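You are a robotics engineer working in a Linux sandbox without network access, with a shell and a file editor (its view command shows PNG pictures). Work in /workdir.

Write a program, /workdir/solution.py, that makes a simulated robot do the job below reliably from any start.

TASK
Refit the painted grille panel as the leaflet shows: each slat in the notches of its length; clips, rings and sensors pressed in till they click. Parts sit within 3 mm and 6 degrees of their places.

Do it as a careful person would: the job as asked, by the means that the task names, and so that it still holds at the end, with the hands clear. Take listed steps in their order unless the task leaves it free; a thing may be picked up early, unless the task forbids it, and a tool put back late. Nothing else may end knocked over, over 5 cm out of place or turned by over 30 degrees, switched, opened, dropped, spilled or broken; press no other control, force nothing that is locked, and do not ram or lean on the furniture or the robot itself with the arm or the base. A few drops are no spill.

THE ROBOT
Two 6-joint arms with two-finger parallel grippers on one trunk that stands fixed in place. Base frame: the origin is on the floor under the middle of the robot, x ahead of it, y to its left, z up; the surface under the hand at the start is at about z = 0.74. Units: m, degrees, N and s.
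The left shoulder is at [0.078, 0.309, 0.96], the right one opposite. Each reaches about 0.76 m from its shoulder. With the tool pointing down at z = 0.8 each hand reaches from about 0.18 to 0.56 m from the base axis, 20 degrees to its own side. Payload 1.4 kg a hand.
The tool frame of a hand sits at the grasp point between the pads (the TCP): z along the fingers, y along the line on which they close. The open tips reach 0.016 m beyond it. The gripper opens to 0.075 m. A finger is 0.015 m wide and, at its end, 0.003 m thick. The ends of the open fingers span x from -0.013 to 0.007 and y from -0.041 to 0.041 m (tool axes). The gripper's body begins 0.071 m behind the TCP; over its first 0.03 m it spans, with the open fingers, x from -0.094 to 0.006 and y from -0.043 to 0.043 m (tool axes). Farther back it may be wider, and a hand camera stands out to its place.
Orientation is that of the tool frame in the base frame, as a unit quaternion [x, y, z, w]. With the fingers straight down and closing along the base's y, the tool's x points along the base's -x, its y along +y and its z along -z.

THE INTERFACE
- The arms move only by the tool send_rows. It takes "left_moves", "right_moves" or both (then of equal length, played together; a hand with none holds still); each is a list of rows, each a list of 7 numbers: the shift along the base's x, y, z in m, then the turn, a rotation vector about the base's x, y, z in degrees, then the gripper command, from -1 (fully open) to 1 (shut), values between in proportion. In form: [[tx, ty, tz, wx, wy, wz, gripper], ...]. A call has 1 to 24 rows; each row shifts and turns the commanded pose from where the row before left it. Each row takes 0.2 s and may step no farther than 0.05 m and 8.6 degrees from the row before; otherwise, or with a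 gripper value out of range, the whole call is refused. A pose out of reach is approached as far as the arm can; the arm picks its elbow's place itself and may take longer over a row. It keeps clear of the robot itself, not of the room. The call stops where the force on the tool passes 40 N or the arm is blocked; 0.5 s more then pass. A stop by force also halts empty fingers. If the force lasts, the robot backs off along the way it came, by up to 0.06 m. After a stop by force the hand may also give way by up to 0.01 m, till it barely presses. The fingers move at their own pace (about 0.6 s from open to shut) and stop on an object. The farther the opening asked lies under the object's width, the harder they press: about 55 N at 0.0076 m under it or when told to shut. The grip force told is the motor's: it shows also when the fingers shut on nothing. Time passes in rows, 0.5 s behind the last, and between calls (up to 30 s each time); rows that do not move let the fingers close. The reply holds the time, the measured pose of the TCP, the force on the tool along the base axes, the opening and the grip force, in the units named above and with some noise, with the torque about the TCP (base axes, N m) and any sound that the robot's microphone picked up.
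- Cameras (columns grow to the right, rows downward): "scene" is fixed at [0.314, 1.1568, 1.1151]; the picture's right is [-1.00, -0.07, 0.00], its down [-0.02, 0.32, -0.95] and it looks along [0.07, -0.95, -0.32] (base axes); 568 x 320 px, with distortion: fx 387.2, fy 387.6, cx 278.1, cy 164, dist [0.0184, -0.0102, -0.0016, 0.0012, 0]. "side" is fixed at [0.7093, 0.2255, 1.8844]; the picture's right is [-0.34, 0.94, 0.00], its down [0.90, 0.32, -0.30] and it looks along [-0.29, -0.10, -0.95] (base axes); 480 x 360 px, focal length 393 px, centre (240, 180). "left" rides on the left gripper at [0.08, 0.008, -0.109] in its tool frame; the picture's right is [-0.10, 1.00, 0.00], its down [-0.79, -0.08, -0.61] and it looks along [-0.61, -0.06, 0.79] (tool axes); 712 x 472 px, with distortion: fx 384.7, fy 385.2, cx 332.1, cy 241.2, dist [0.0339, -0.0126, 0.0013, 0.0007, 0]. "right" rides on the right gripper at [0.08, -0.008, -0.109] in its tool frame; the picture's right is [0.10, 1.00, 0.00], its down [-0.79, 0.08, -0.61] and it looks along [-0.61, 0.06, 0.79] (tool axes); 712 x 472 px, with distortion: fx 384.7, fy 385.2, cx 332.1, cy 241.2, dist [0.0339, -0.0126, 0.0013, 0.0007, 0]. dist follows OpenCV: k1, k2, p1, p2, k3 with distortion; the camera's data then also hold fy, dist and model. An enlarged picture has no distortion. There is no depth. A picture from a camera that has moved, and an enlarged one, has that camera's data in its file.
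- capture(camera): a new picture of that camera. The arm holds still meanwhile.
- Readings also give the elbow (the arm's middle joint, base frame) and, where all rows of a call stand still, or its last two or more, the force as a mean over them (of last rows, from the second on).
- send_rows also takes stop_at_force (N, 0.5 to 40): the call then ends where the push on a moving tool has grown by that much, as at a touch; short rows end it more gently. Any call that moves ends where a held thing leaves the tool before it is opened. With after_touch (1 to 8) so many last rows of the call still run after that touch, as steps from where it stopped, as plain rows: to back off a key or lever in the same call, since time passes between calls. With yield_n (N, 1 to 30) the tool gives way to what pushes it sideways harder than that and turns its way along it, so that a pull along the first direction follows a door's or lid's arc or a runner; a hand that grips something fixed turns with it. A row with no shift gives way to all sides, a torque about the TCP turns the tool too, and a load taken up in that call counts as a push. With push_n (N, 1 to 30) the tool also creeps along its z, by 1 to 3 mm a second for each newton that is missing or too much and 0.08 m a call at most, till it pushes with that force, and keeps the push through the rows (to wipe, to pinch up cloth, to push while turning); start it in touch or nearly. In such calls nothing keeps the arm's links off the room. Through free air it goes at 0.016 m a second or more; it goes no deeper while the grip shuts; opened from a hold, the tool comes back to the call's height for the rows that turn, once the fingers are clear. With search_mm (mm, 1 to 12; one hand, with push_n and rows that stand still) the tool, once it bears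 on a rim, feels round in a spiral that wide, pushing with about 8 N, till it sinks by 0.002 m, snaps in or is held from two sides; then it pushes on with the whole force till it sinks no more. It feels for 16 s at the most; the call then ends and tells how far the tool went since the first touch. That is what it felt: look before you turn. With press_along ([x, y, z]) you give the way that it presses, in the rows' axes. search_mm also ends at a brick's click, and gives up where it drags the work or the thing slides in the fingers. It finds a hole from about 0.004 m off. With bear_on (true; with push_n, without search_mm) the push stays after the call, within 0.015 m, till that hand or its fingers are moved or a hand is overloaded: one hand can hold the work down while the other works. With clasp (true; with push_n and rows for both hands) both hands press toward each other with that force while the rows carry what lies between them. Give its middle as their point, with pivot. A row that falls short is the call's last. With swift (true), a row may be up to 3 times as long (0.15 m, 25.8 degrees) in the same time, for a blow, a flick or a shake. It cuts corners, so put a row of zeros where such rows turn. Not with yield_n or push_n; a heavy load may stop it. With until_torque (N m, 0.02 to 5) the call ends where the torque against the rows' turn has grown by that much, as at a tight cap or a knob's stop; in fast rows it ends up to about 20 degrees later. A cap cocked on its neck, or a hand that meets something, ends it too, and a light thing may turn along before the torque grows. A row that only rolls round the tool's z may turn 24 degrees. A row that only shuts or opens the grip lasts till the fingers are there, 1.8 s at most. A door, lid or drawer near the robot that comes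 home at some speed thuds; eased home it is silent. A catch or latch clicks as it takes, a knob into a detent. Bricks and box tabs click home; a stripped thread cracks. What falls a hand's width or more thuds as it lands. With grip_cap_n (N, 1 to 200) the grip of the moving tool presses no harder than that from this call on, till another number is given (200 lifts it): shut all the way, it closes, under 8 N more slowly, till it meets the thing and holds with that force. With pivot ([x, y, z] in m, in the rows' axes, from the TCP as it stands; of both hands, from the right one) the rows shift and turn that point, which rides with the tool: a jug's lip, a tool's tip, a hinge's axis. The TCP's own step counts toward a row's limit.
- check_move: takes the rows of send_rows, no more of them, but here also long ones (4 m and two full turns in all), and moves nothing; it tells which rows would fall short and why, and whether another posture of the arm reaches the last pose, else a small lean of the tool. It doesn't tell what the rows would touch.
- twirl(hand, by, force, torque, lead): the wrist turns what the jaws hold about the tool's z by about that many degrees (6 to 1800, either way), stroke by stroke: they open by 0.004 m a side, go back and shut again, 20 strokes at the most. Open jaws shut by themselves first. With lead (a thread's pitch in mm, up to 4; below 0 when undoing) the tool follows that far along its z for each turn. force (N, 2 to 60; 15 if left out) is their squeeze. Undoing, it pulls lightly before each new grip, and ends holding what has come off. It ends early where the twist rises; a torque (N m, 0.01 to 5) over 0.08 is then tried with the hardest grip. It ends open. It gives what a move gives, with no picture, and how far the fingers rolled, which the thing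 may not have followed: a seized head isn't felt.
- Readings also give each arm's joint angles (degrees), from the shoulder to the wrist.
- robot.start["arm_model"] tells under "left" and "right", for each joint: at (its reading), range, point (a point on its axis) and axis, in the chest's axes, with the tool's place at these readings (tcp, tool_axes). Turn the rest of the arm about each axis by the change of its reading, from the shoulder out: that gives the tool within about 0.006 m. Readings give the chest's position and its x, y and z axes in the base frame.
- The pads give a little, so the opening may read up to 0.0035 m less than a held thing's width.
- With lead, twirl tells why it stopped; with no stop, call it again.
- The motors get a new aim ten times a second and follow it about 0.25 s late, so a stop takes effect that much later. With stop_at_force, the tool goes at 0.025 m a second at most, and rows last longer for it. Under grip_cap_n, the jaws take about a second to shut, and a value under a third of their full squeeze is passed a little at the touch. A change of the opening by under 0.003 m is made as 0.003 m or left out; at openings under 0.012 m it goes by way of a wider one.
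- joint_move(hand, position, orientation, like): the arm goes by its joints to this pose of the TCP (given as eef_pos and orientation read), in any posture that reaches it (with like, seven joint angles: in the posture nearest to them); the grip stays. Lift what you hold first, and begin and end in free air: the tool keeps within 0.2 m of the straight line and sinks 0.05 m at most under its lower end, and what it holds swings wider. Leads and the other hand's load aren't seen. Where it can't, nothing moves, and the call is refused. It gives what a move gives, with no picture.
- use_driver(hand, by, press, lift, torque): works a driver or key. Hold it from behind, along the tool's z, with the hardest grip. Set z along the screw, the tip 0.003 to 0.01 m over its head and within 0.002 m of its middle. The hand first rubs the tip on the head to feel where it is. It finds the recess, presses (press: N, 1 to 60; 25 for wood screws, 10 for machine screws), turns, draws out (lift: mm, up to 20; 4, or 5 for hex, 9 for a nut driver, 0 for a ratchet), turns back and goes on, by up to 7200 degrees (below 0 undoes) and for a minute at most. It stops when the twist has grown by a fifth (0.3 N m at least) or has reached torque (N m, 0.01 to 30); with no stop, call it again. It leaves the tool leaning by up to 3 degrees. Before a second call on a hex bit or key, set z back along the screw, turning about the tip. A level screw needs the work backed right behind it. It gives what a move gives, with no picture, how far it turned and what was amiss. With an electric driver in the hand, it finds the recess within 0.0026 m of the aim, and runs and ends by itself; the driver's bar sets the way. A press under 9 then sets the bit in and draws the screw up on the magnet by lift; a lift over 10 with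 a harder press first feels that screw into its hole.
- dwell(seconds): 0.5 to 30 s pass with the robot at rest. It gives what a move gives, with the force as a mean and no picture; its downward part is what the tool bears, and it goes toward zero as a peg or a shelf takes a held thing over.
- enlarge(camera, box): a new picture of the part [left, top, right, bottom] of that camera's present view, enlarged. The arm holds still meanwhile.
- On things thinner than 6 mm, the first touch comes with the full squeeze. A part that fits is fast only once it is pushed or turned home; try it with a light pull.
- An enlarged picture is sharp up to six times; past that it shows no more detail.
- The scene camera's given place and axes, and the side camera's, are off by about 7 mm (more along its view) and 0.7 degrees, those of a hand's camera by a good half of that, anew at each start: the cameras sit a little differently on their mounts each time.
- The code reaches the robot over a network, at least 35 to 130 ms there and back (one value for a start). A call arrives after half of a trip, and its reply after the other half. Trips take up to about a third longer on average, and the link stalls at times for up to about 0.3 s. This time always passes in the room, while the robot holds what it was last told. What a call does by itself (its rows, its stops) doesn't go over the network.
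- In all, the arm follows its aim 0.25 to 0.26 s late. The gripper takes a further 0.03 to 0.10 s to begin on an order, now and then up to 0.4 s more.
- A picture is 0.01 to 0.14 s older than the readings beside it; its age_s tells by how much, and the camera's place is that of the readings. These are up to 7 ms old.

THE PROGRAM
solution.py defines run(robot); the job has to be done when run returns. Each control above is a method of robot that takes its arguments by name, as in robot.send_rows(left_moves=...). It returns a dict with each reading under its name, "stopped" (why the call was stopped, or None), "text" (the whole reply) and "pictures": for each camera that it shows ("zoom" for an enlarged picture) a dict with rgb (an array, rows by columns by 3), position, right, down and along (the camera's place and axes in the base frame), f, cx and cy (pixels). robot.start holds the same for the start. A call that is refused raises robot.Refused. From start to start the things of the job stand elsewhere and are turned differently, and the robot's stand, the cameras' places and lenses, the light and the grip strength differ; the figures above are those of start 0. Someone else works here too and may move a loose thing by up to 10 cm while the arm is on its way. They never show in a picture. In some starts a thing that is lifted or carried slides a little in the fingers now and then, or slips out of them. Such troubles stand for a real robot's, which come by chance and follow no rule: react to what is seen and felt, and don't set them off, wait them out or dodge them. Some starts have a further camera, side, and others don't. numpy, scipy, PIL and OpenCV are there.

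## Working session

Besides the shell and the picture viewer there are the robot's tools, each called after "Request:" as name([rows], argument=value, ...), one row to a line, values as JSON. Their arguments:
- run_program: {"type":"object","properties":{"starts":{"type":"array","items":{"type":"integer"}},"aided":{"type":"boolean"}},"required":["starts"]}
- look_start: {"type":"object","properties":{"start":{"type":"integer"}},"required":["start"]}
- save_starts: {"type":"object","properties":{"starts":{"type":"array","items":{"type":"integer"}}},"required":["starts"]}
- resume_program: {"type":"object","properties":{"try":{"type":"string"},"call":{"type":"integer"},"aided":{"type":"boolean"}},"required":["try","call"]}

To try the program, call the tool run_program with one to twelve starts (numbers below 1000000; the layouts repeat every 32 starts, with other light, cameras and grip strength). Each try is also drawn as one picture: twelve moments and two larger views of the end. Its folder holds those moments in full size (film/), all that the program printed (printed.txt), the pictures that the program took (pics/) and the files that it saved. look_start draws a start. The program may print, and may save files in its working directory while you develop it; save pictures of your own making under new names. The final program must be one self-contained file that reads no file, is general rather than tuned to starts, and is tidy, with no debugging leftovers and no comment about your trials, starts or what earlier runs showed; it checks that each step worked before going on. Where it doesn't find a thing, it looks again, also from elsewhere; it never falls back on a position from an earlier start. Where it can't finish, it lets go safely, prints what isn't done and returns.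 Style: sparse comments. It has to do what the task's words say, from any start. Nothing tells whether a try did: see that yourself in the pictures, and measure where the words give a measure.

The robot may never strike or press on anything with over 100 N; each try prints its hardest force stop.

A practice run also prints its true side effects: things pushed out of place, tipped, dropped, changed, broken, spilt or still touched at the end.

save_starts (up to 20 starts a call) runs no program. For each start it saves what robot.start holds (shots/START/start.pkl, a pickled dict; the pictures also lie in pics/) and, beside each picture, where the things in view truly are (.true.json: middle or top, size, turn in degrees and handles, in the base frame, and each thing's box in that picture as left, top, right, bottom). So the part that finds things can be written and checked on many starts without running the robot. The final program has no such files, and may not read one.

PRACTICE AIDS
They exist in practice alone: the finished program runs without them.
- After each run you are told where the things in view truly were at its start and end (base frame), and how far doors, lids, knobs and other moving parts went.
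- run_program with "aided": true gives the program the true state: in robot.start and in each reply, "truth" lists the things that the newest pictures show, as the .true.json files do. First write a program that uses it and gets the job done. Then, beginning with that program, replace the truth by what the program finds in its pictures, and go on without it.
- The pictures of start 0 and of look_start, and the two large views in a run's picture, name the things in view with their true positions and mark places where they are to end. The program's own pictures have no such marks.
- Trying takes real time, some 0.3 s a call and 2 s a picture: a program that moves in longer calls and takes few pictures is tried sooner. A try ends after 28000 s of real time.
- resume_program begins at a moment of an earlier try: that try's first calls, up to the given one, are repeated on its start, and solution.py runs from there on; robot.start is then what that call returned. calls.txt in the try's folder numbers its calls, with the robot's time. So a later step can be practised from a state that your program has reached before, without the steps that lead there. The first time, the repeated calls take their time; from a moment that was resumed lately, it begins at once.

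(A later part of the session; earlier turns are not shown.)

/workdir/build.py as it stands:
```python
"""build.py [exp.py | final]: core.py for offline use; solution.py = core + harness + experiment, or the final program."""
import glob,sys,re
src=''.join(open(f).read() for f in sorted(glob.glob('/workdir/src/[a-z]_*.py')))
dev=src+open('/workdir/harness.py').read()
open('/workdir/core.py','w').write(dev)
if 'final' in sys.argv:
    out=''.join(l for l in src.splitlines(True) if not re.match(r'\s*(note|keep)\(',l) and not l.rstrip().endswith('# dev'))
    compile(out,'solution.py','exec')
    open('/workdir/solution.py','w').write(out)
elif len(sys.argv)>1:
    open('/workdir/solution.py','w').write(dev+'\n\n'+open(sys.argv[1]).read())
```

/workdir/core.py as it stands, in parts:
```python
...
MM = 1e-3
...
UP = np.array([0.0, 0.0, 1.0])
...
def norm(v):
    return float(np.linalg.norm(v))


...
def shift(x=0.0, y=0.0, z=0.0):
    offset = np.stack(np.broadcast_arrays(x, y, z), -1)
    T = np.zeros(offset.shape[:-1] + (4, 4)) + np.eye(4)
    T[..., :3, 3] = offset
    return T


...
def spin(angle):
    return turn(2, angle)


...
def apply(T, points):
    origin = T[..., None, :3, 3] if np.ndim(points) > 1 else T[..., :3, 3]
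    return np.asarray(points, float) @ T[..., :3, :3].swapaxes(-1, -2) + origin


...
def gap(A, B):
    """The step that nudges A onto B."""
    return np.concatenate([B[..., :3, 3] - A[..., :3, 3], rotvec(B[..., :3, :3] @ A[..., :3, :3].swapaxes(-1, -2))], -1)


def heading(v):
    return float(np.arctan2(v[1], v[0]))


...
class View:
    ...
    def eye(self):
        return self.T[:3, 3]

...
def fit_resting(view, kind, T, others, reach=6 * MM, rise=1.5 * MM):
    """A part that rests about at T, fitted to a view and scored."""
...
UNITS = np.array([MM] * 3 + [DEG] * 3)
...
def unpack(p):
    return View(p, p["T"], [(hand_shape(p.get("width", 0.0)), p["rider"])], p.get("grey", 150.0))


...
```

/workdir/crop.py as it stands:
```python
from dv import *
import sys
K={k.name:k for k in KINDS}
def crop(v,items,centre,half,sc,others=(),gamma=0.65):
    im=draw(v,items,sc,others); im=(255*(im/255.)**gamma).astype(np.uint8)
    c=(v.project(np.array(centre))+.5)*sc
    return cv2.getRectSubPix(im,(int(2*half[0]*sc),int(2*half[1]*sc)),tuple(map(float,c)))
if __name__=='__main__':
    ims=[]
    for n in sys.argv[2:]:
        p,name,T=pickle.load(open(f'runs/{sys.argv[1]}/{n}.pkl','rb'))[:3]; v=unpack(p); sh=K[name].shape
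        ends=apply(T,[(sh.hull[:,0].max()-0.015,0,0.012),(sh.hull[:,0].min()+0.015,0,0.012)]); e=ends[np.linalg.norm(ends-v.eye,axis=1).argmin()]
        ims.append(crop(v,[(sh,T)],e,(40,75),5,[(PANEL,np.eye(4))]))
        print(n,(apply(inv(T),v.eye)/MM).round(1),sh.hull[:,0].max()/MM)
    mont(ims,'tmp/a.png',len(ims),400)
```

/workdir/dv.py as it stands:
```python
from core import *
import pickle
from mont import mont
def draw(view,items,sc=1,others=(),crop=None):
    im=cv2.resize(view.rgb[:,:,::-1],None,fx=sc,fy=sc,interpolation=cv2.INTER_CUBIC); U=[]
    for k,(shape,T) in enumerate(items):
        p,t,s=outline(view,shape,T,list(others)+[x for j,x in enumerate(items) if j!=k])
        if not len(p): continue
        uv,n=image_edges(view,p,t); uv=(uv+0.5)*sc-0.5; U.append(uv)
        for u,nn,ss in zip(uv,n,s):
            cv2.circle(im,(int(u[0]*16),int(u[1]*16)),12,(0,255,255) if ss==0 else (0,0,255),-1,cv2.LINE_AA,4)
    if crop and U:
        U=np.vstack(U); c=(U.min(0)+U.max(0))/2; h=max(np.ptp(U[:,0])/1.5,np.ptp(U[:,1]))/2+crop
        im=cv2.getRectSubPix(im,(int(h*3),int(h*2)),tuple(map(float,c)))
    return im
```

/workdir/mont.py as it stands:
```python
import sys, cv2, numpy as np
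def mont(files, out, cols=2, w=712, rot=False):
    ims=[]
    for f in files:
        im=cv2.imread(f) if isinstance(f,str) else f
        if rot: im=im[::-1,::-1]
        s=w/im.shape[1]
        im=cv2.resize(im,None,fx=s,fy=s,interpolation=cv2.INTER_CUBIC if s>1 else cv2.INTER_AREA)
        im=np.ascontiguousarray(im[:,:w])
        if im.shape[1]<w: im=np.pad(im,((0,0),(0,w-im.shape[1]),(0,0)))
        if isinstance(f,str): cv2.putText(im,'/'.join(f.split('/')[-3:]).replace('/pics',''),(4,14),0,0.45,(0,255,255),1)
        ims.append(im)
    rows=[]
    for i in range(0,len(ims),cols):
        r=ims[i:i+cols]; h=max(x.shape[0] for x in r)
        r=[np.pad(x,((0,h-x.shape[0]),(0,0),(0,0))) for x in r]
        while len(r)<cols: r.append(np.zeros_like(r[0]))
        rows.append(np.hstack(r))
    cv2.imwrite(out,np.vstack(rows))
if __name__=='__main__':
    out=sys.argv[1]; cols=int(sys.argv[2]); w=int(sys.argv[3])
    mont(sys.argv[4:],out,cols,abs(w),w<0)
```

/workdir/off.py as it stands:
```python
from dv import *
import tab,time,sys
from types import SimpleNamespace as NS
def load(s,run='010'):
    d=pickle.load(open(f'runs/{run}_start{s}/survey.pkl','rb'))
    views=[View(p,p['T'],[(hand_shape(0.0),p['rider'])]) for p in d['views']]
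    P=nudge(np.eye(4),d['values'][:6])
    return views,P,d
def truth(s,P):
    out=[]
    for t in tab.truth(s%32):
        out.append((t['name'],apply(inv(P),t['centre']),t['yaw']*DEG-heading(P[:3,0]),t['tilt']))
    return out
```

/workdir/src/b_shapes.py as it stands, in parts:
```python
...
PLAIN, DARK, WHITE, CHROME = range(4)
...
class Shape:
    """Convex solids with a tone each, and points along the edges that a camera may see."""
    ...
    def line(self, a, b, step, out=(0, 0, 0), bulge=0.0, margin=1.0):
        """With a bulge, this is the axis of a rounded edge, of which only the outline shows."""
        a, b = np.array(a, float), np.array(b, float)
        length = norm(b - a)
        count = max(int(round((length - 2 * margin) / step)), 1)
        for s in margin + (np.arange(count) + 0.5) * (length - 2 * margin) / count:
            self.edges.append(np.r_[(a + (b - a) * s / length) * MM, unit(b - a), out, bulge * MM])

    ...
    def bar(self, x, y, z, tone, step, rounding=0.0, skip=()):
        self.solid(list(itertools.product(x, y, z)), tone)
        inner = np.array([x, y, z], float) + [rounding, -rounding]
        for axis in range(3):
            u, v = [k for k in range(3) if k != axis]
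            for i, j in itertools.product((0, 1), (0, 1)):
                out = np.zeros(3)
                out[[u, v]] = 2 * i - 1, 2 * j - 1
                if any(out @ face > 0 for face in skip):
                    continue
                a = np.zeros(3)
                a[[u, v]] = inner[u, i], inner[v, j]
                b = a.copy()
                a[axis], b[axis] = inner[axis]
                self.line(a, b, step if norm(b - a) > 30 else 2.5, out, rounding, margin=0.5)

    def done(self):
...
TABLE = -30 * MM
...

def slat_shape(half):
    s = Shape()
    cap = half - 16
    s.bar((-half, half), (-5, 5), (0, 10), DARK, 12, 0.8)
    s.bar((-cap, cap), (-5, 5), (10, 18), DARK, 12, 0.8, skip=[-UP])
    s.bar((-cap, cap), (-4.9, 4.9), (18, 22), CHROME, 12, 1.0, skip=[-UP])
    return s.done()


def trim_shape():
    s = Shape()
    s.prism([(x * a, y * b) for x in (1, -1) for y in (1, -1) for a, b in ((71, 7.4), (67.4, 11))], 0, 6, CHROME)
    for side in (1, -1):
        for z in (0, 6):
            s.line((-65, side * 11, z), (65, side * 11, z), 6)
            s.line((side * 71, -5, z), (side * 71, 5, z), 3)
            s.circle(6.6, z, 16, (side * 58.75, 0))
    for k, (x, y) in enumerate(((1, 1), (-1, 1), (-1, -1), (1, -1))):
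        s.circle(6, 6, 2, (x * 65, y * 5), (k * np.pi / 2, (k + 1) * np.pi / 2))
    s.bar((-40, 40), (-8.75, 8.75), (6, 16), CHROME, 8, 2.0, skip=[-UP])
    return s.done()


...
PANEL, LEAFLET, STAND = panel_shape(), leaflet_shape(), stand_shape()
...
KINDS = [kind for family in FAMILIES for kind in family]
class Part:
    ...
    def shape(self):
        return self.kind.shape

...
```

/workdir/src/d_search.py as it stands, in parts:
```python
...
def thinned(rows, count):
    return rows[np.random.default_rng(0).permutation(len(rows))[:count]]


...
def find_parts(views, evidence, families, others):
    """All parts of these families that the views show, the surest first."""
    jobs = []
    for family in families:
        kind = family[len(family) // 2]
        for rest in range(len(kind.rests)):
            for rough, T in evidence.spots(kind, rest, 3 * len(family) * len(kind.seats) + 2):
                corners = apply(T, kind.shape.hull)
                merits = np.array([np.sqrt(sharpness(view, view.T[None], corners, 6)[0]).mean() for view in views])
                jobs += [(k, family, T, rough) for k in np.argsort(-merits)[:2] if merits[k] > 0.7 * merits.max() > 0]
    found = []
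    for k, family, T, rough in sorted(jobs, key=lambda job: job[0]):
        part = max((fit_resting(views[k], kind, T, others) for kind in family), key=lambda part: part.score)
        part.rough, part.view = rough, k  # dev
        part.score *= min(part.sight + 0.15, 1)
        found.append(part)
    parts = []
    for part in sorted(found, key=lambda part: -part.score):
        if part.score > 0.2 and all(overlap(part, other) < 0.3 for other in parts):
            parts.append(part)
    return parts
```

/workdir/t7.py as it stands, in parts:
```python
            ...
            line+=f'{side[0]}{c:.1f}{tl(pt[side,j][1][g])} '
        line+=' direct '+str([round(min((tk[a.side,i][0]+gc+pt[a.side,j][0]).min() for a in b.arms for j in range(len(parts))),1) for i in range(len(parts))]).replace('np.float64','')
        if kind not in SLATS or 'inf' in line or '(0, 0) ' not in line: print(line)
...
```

View /workdir/tmp/a.png

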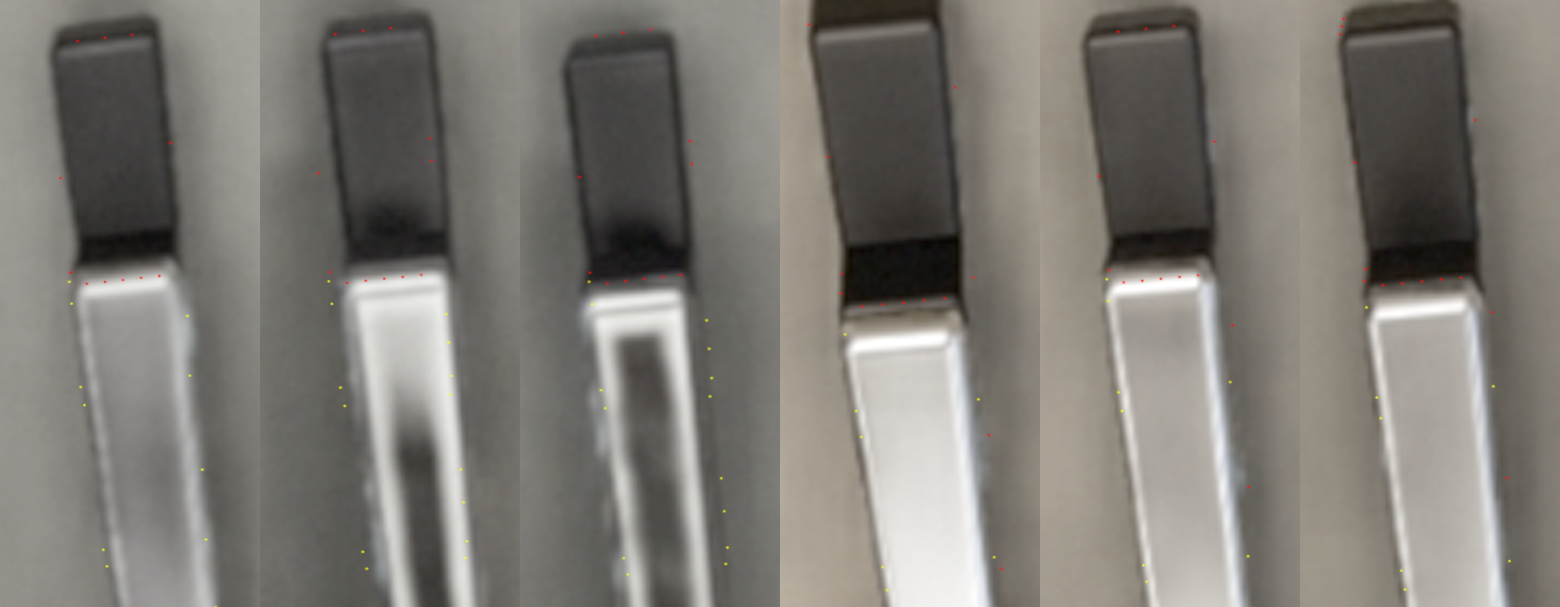

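```bash
cd /workdir && python3 - <<'E'
s=open('src/b_shapes.py').read()
a=s.index('def slat_shape'); b=s.index('def trim_shape')
s=s[:a]+'''def slat_shape(half):
    s = Shape()
    cap = half - 16
    s.bar((-cap, cap), (-5, 5), (0, 18), DARK, 14, 0.8, skip=[UP])
    s.bar((-cap, cap), (-4.8, 4.8), (18, 22), CHROME, 14, 1.3, skip=[-UP])
    for side in (1, -1):
        s.bar(sorted((side * (cap - 2), side * half)), (-5, 5), (0, 10), DARK, 14, 0.8, skip=[(-side, 0, 0)])
        s.line((-cap, 5 * side, 18.4), (cap, 5 * side, 18.4), 14)
        s.line((side * cap, -5, 18.4), (side * cap, 5, 18.4), 1.6)
    return s.done()


'''+s[b:]
s=s.replace("step if norm(b - a) > 30 else 2.5","step if norm(b - a) > 30 else 1.8")
open('src/b_shapes.py','w').write(s)
E
python3 build.py; cat > t11.py <<'E'
from off import *
import glob,re,core
from crop import crop
np.set_printoptions(suppress=True,linewidth=200,precision=2)
K={k.name:k for k in KINDS}; ims=[]
for f in sorted(glob.glob('runs/011_start*/spot*.pkl')):
    p,name,T=pickle.load(open(f,'rb'))
    if 'slat' in name or 'trim' in name:
        v=unpack(p); k=K[name]; T=shift(T[0,3],T[1,3],TABLE)@spin(heading(T[:3,0]))
        a=fit_resting(v,k,T,[(PANEL,np.eye(4))],9*MM,.4*MM); b=fit_resting(v,k,T,[(PANEL,np.eye(4))],9*MM,4*MM)
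        print(f[5:],name,a.dev,(gap(T,a.T)/UNITS),b.dev,round((b.T[2,3]-TABLE)/MM,1))
        h=k.shape.hull[:,0].max()
        ends=apply(a.T,[(h-0.02,0,0.012),(-h+0.02,0,0.012)]); e=ends[np.linalg.norm(ends-v.eye,axis=1).argmin()]
        ims.append(crop(v,[(k.shape,a.T)],e,(36,70),4,[(PANEL,np.eye(4))]))
mont(ims,'tmp/a.png',6,240)
E
python3 t11.py | sed 's/np.float64//g'; for s in 0 1 2 3; do python3 t5.py $s | sed 's/np.float64//g'; done
```

```text
011_start0/spot126.pkl long slat (0.63, (0.73), 84) [ 0.06  0.01 -0.1  -0.22  0.35  0.07] (0.62, (0.75), 95) -3.3
011_start0/spot162.pkl side trim (0.85, 1.0, 111) [-0.82 -0.03 -0.27 -0.24 -0.22 -0.01] (0.85, 1.0, 111) -0.5
011_start0/spot196.pkl side trim (0.83, 1.0, 136) [ 0.61 -0.07  0.16  0.04 -0.24  0.01] (0.83, 1.0, 136) 0.3
011_start0/spot53.pkl longest slat (0.58, (0.84), 105) [-0.53 -0.21 -0.01 -0.17 -0.06 -0.53] (0.57, (0.84), 105) -0.1
011_start0/spot90.pkl short slat (0.56, (0.8), 96) [ 1.36 -0.13 -0.01  0.03 -0.04 -0.65] (0.57, (0.79), 96) -0.3
011_start1/spot133.pkl longest slat (0.84, 1.0, 74) [-0.23 -0.19 -0.33 -0.05  0.78 -0.02] (0.83, 1.0, 75) -1.4
011_start1/spot173.pkl shortest slat (0.71, 1.0, 89) [-0.1   0.09 -0.13 -0.11  0.71  0.06] (0.68, 1.0, 93) -3.2
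011_start1/spot203.pkl side trim (0.83, 1.0, 136) [-0.24 -0.04 -0.12  0.18 -0.03 -0.  ] (0.83, 1.0, 136) -0.2
011_start1/spot235.pkl side trim (0.78, 1.0, 109) [-0.88 -2.18 -0.51  0.14 -0.82  0.04] (0.8, 1.0, 109) -1.8
011_start1/spot57.pkl long slat (0.74, (0.93), 76) [-0.18 -1.94  0.09  0.4   0.67  0.07] (0.77, (0.92), 75) 1.3
011_start1/spot97.pkl short slat (0.78, 1.0, 64) [-0.31  0.16 -0.14 -0.25  0.47 -0.07] (0.77, 1.0, 67) -3.9
start 0 blocks 3 t 2.8 10.7 align [2. 1.] 0.4
   ok  fog light 0.92 (0.92, 1.0, 123) 1.0 rough 0.66 view 7 [  58. -305.  -11.] [5.8 0.  1.1] 
   ok  parking sensor 0.89 (0.89, 1.0, 96) 1.0 rough 0.83 view 2 [120. 265. -18.] [ 1.7  3.4 -2.1] 
   ok  push clip 0.88 (0.88, 1.0, 71) 1.0 rough 0.78 view 19 [ -41. -499.  -21.] [-3.7 -2.4 -0.8] 
   ok  push clip 0.85 (0.85, 1.0, 75) 1.0 rough 0.76 view 19 [-142. -417.  -21.] [-2.1 -3.8 -0.7] 
   ok  side trim 0.82 (0.82, 1.0, 140) 1.0 rough 0.83 view 7 [-109. -314.  -21.] [ 4.8 -0.8  0.5] 
   ok  short slat 0.77 (0.77, 1.0, 100) 1.0 rough 0.71 view 8 [-232.  141.  -20.] [ 3.2  2.8 -1. ] 
   ok  fog light ring 0.71 (0.72, (0.99), 167) 1.0 rough 0.85 view 18 [  72. -498.  -25.] [-5.2 -3.1 -3. ] 
   BAD side trim 0.65 (0.68, 1.0, 104) 0.8 rough 0.72 view 16 [ -28. -666.  -22.]  
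   ok  push clip 0.5 (0.72, (0.69), 78) 1.0 rough 0.67 view 12 [-101. -356.  -21.] [ 0.6  1.4 -0.4] 
   BAD side trim 0.48 (0.48, 1.0, 132) 1.0 rough 0.62 view 16 [-135. -667.  -22.]  
   missed []
start 1 blocks 1 t 2.6 10.8 align [ 1. 12.] 1.5
   ok  parking sensor 0.9 (0.9, 1.0, 101) 1.0 rough 0.8 view 8 [ 89. 385. -17.] [-1.2  2.5 -3.7] 
   ok  fog light ring 0.68 (0.68, 1.0, 143) 0.9 rough 0.85 view 20 [ -87. -524.  -23.] [-0.1 -6.6 -1.6] 
   ok  fog light ring 0.63 (0.67, (0.95), 165) 1.0 rough 0.9 view 9 [  3. 490. -22.] [ 0.4  3.5 -2.2] 
   missed [('shortest slat', array([-173., -169.,  -17.]))]
start 2 blocks 2 t 2.7 10.1 align [ 9. -9.] -1.0
   ok  parking sensor 0.93 (0.93, 1.0, 93) 1.0 rough 0.82 view 8 [ 56. 471. -18.] [-1.5  0.1 -4.4] 
   ok  fog light 0.83 (0.83, 1.0, 123) 1.0 rough 0.76 view 2 [138.  60. -14.] [ 1.7  0.4 -3.7] 
   BAD push clip 0.49 (0.49, 1.0, 71) 1.0 rough 0.76 view 1 [-229.   33.  -21.]  
   BAD push clip 0.47 (0.51, (0.93), 76) 1.0 rough 0.67 view 1 [-162.  -31.  -21.]  
   missed [('shortest slat', array([-165., -119.,  -17.]))]
start 3 blocks 1 t 2.4 10.2 align [-1. -3.] 0.2
   ok  longest slat 0.69 (0.93, (0.74), 200) 1.0 rough 0.68 view 7 [-124.  273.  -21.] [-0.1 -2.9 -3.2] 
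   BAD side trim 0.54 (0.54, 1.0, 132) 1.0 rough 0.6 view 20 [-109. -613.  -24.]  
   missed []
```

View /workdir/tmp/a.png

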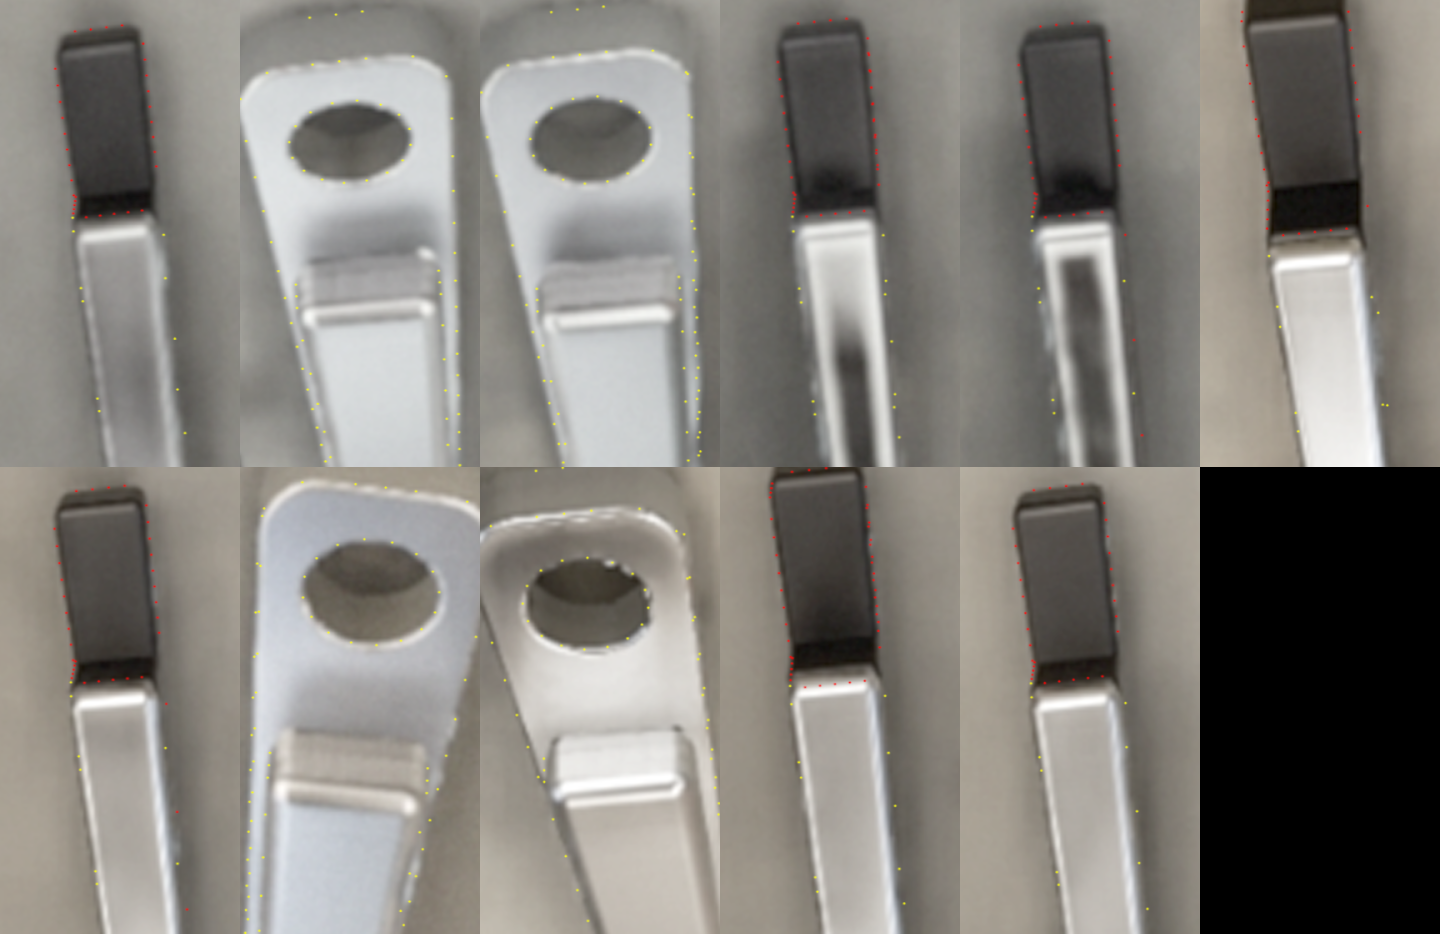

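```bash
cd /workdir && python3 - <<'E'
def sub(f,a,b,n=1):
    s=open(f).read(); assert a in s,(f,a); open(f,'w').write(s.replace(a,b) if n==0 else s.replace(a,b,n))
sub('src/d_search.py','''    return rows[np.random.default_rng(0).permutation(len(rows))[:count]]
''','''    """So many rows whose points lie far apart."""
    chosen, apart = [], np.ones(len(rows))
    for _ in range(min(count, len(rows))):
        chosen.append(apart.argmax())
        apart = np.minimum(apart, np.linalg.norm(rows[:, :2] - rows[chosen[-1], :2], axis=1))
    return rows[chosen]
''')
sub('src/d_search.py','kind = family[len(family) // 2]','kind = family[(len(family) - 1) // 2]')
E
python3 build.py; (for s in 0 1 2 3; do python3 t5.py $s; done > tmp/o1.txt &  for s in 4 5 6 7; do python3 t5.py $s; done > tmp/o2.txt; wait); cat tmp/o1.txt tmp/o2.txt | sed 's/np.float64//g' | grep -v -E "ok .* 0\.[6-9][0-9]* \("; python3 mont.py tmp/a.png 4 400 tmp/ev{0,1,2,3,4,5,6,7}.png
```

```text
start 0 blocks 3 t 3.4 12.2 align [2. 1.] 0.4
   BAD side trim 0.65 (0.68, 1.0, 104) 0.8 rough 0.79 view 16 [ -28. -666.  -22.]  
   BAD push clip 0.53 (0.53, 1.0, 75) 1.0 rough 0.64 view 0 [-218.   41.  -20.]  
   ok  push clip 0.49 (0.71, (0.69), 76) 1.0 rough 0.68 view 12 [-101. -356.  -20.] [ 0.7  1.6 -0.2] 
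   missed []
start 1 blocks 1 t 3.1 11.6 align [ 1. 12.] 1.5
   missed []
start 2 blocks 2 t 2.3 10.5 align [ 9. -9.] -1.0
   BAD push clip 0.49 (0.49, 1.0, 71) 1.0 rough 0.72 view 1 [-229.   33.  -21.]  
   missed []
start 3 blocks 1 t 3.2 11.2 align [-1. -3.] 0.2
   BAD side trim 0.51 (0.51, 1.0, 131) 1.0 rough 0.7 view 20 [-188. -613.  -23.]  
   BAD side trim 0.5 (0.5, 1.0, 134) 1.0 rough 0.62 view 20 [   7. -612.  -22.]  
   missed []
start 4 blocks 1 t 3.2 12.2 align [ 5. -3.] -0.6
   BAD side trim 0.52 (0.52, 1.0, 137) 1.0 rough 0.63 view 19 [-182. -612.  -21.]  
   missed []
start 5 blocks 1 t 2.9 11.3 align [-13.  10.] 1.9
   BAD side trim 0.97 (0.97, 1.0, 144) 1.0 rough 0.95 view 8 [-53. 508. -18.] [-0.7 10.5  1. ] side trim
   BAD fog light 0.87 (0.87, 1.0, 125) 1.0 rough 0.74 view 9 [-179.  409.  -13.] [ 1.9 12.7 -2.3] fog light
   BAD parking sensor 0.87 (0.87, 1.0, 95) 1.0 rough 0.93 view 7 [ 65. 413. -17.] [ 2.4 10.3 -4.1] parking sensor
   missed [('side trim', array([-53., 498., -19.])), ('fog light', array([-181.,  397.,  -10.])), ('parking sensor', array([ 62., 403., -13.]))]
start 6 blocks 1 t 2.6 10.9 align [6. 5.] 0.5
   BAD push clip 0.55 (0.55, (1.0), 66) 1.0 rough 0.66 view 16 [-185. -259.  -21.]  
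   missed [('shortest slat', array([-171., -166.,  -19.]))]
start 7 blocks 2 t 3.3 11.3 align [-6. 14.] 1.8
   ok  long slat 0.54 (0.93, (0.57), 157) 1.0 rough 0.74 view 12 [-222. -124.  -18.] [-1.   2.4  0.6] 
   missed []
```

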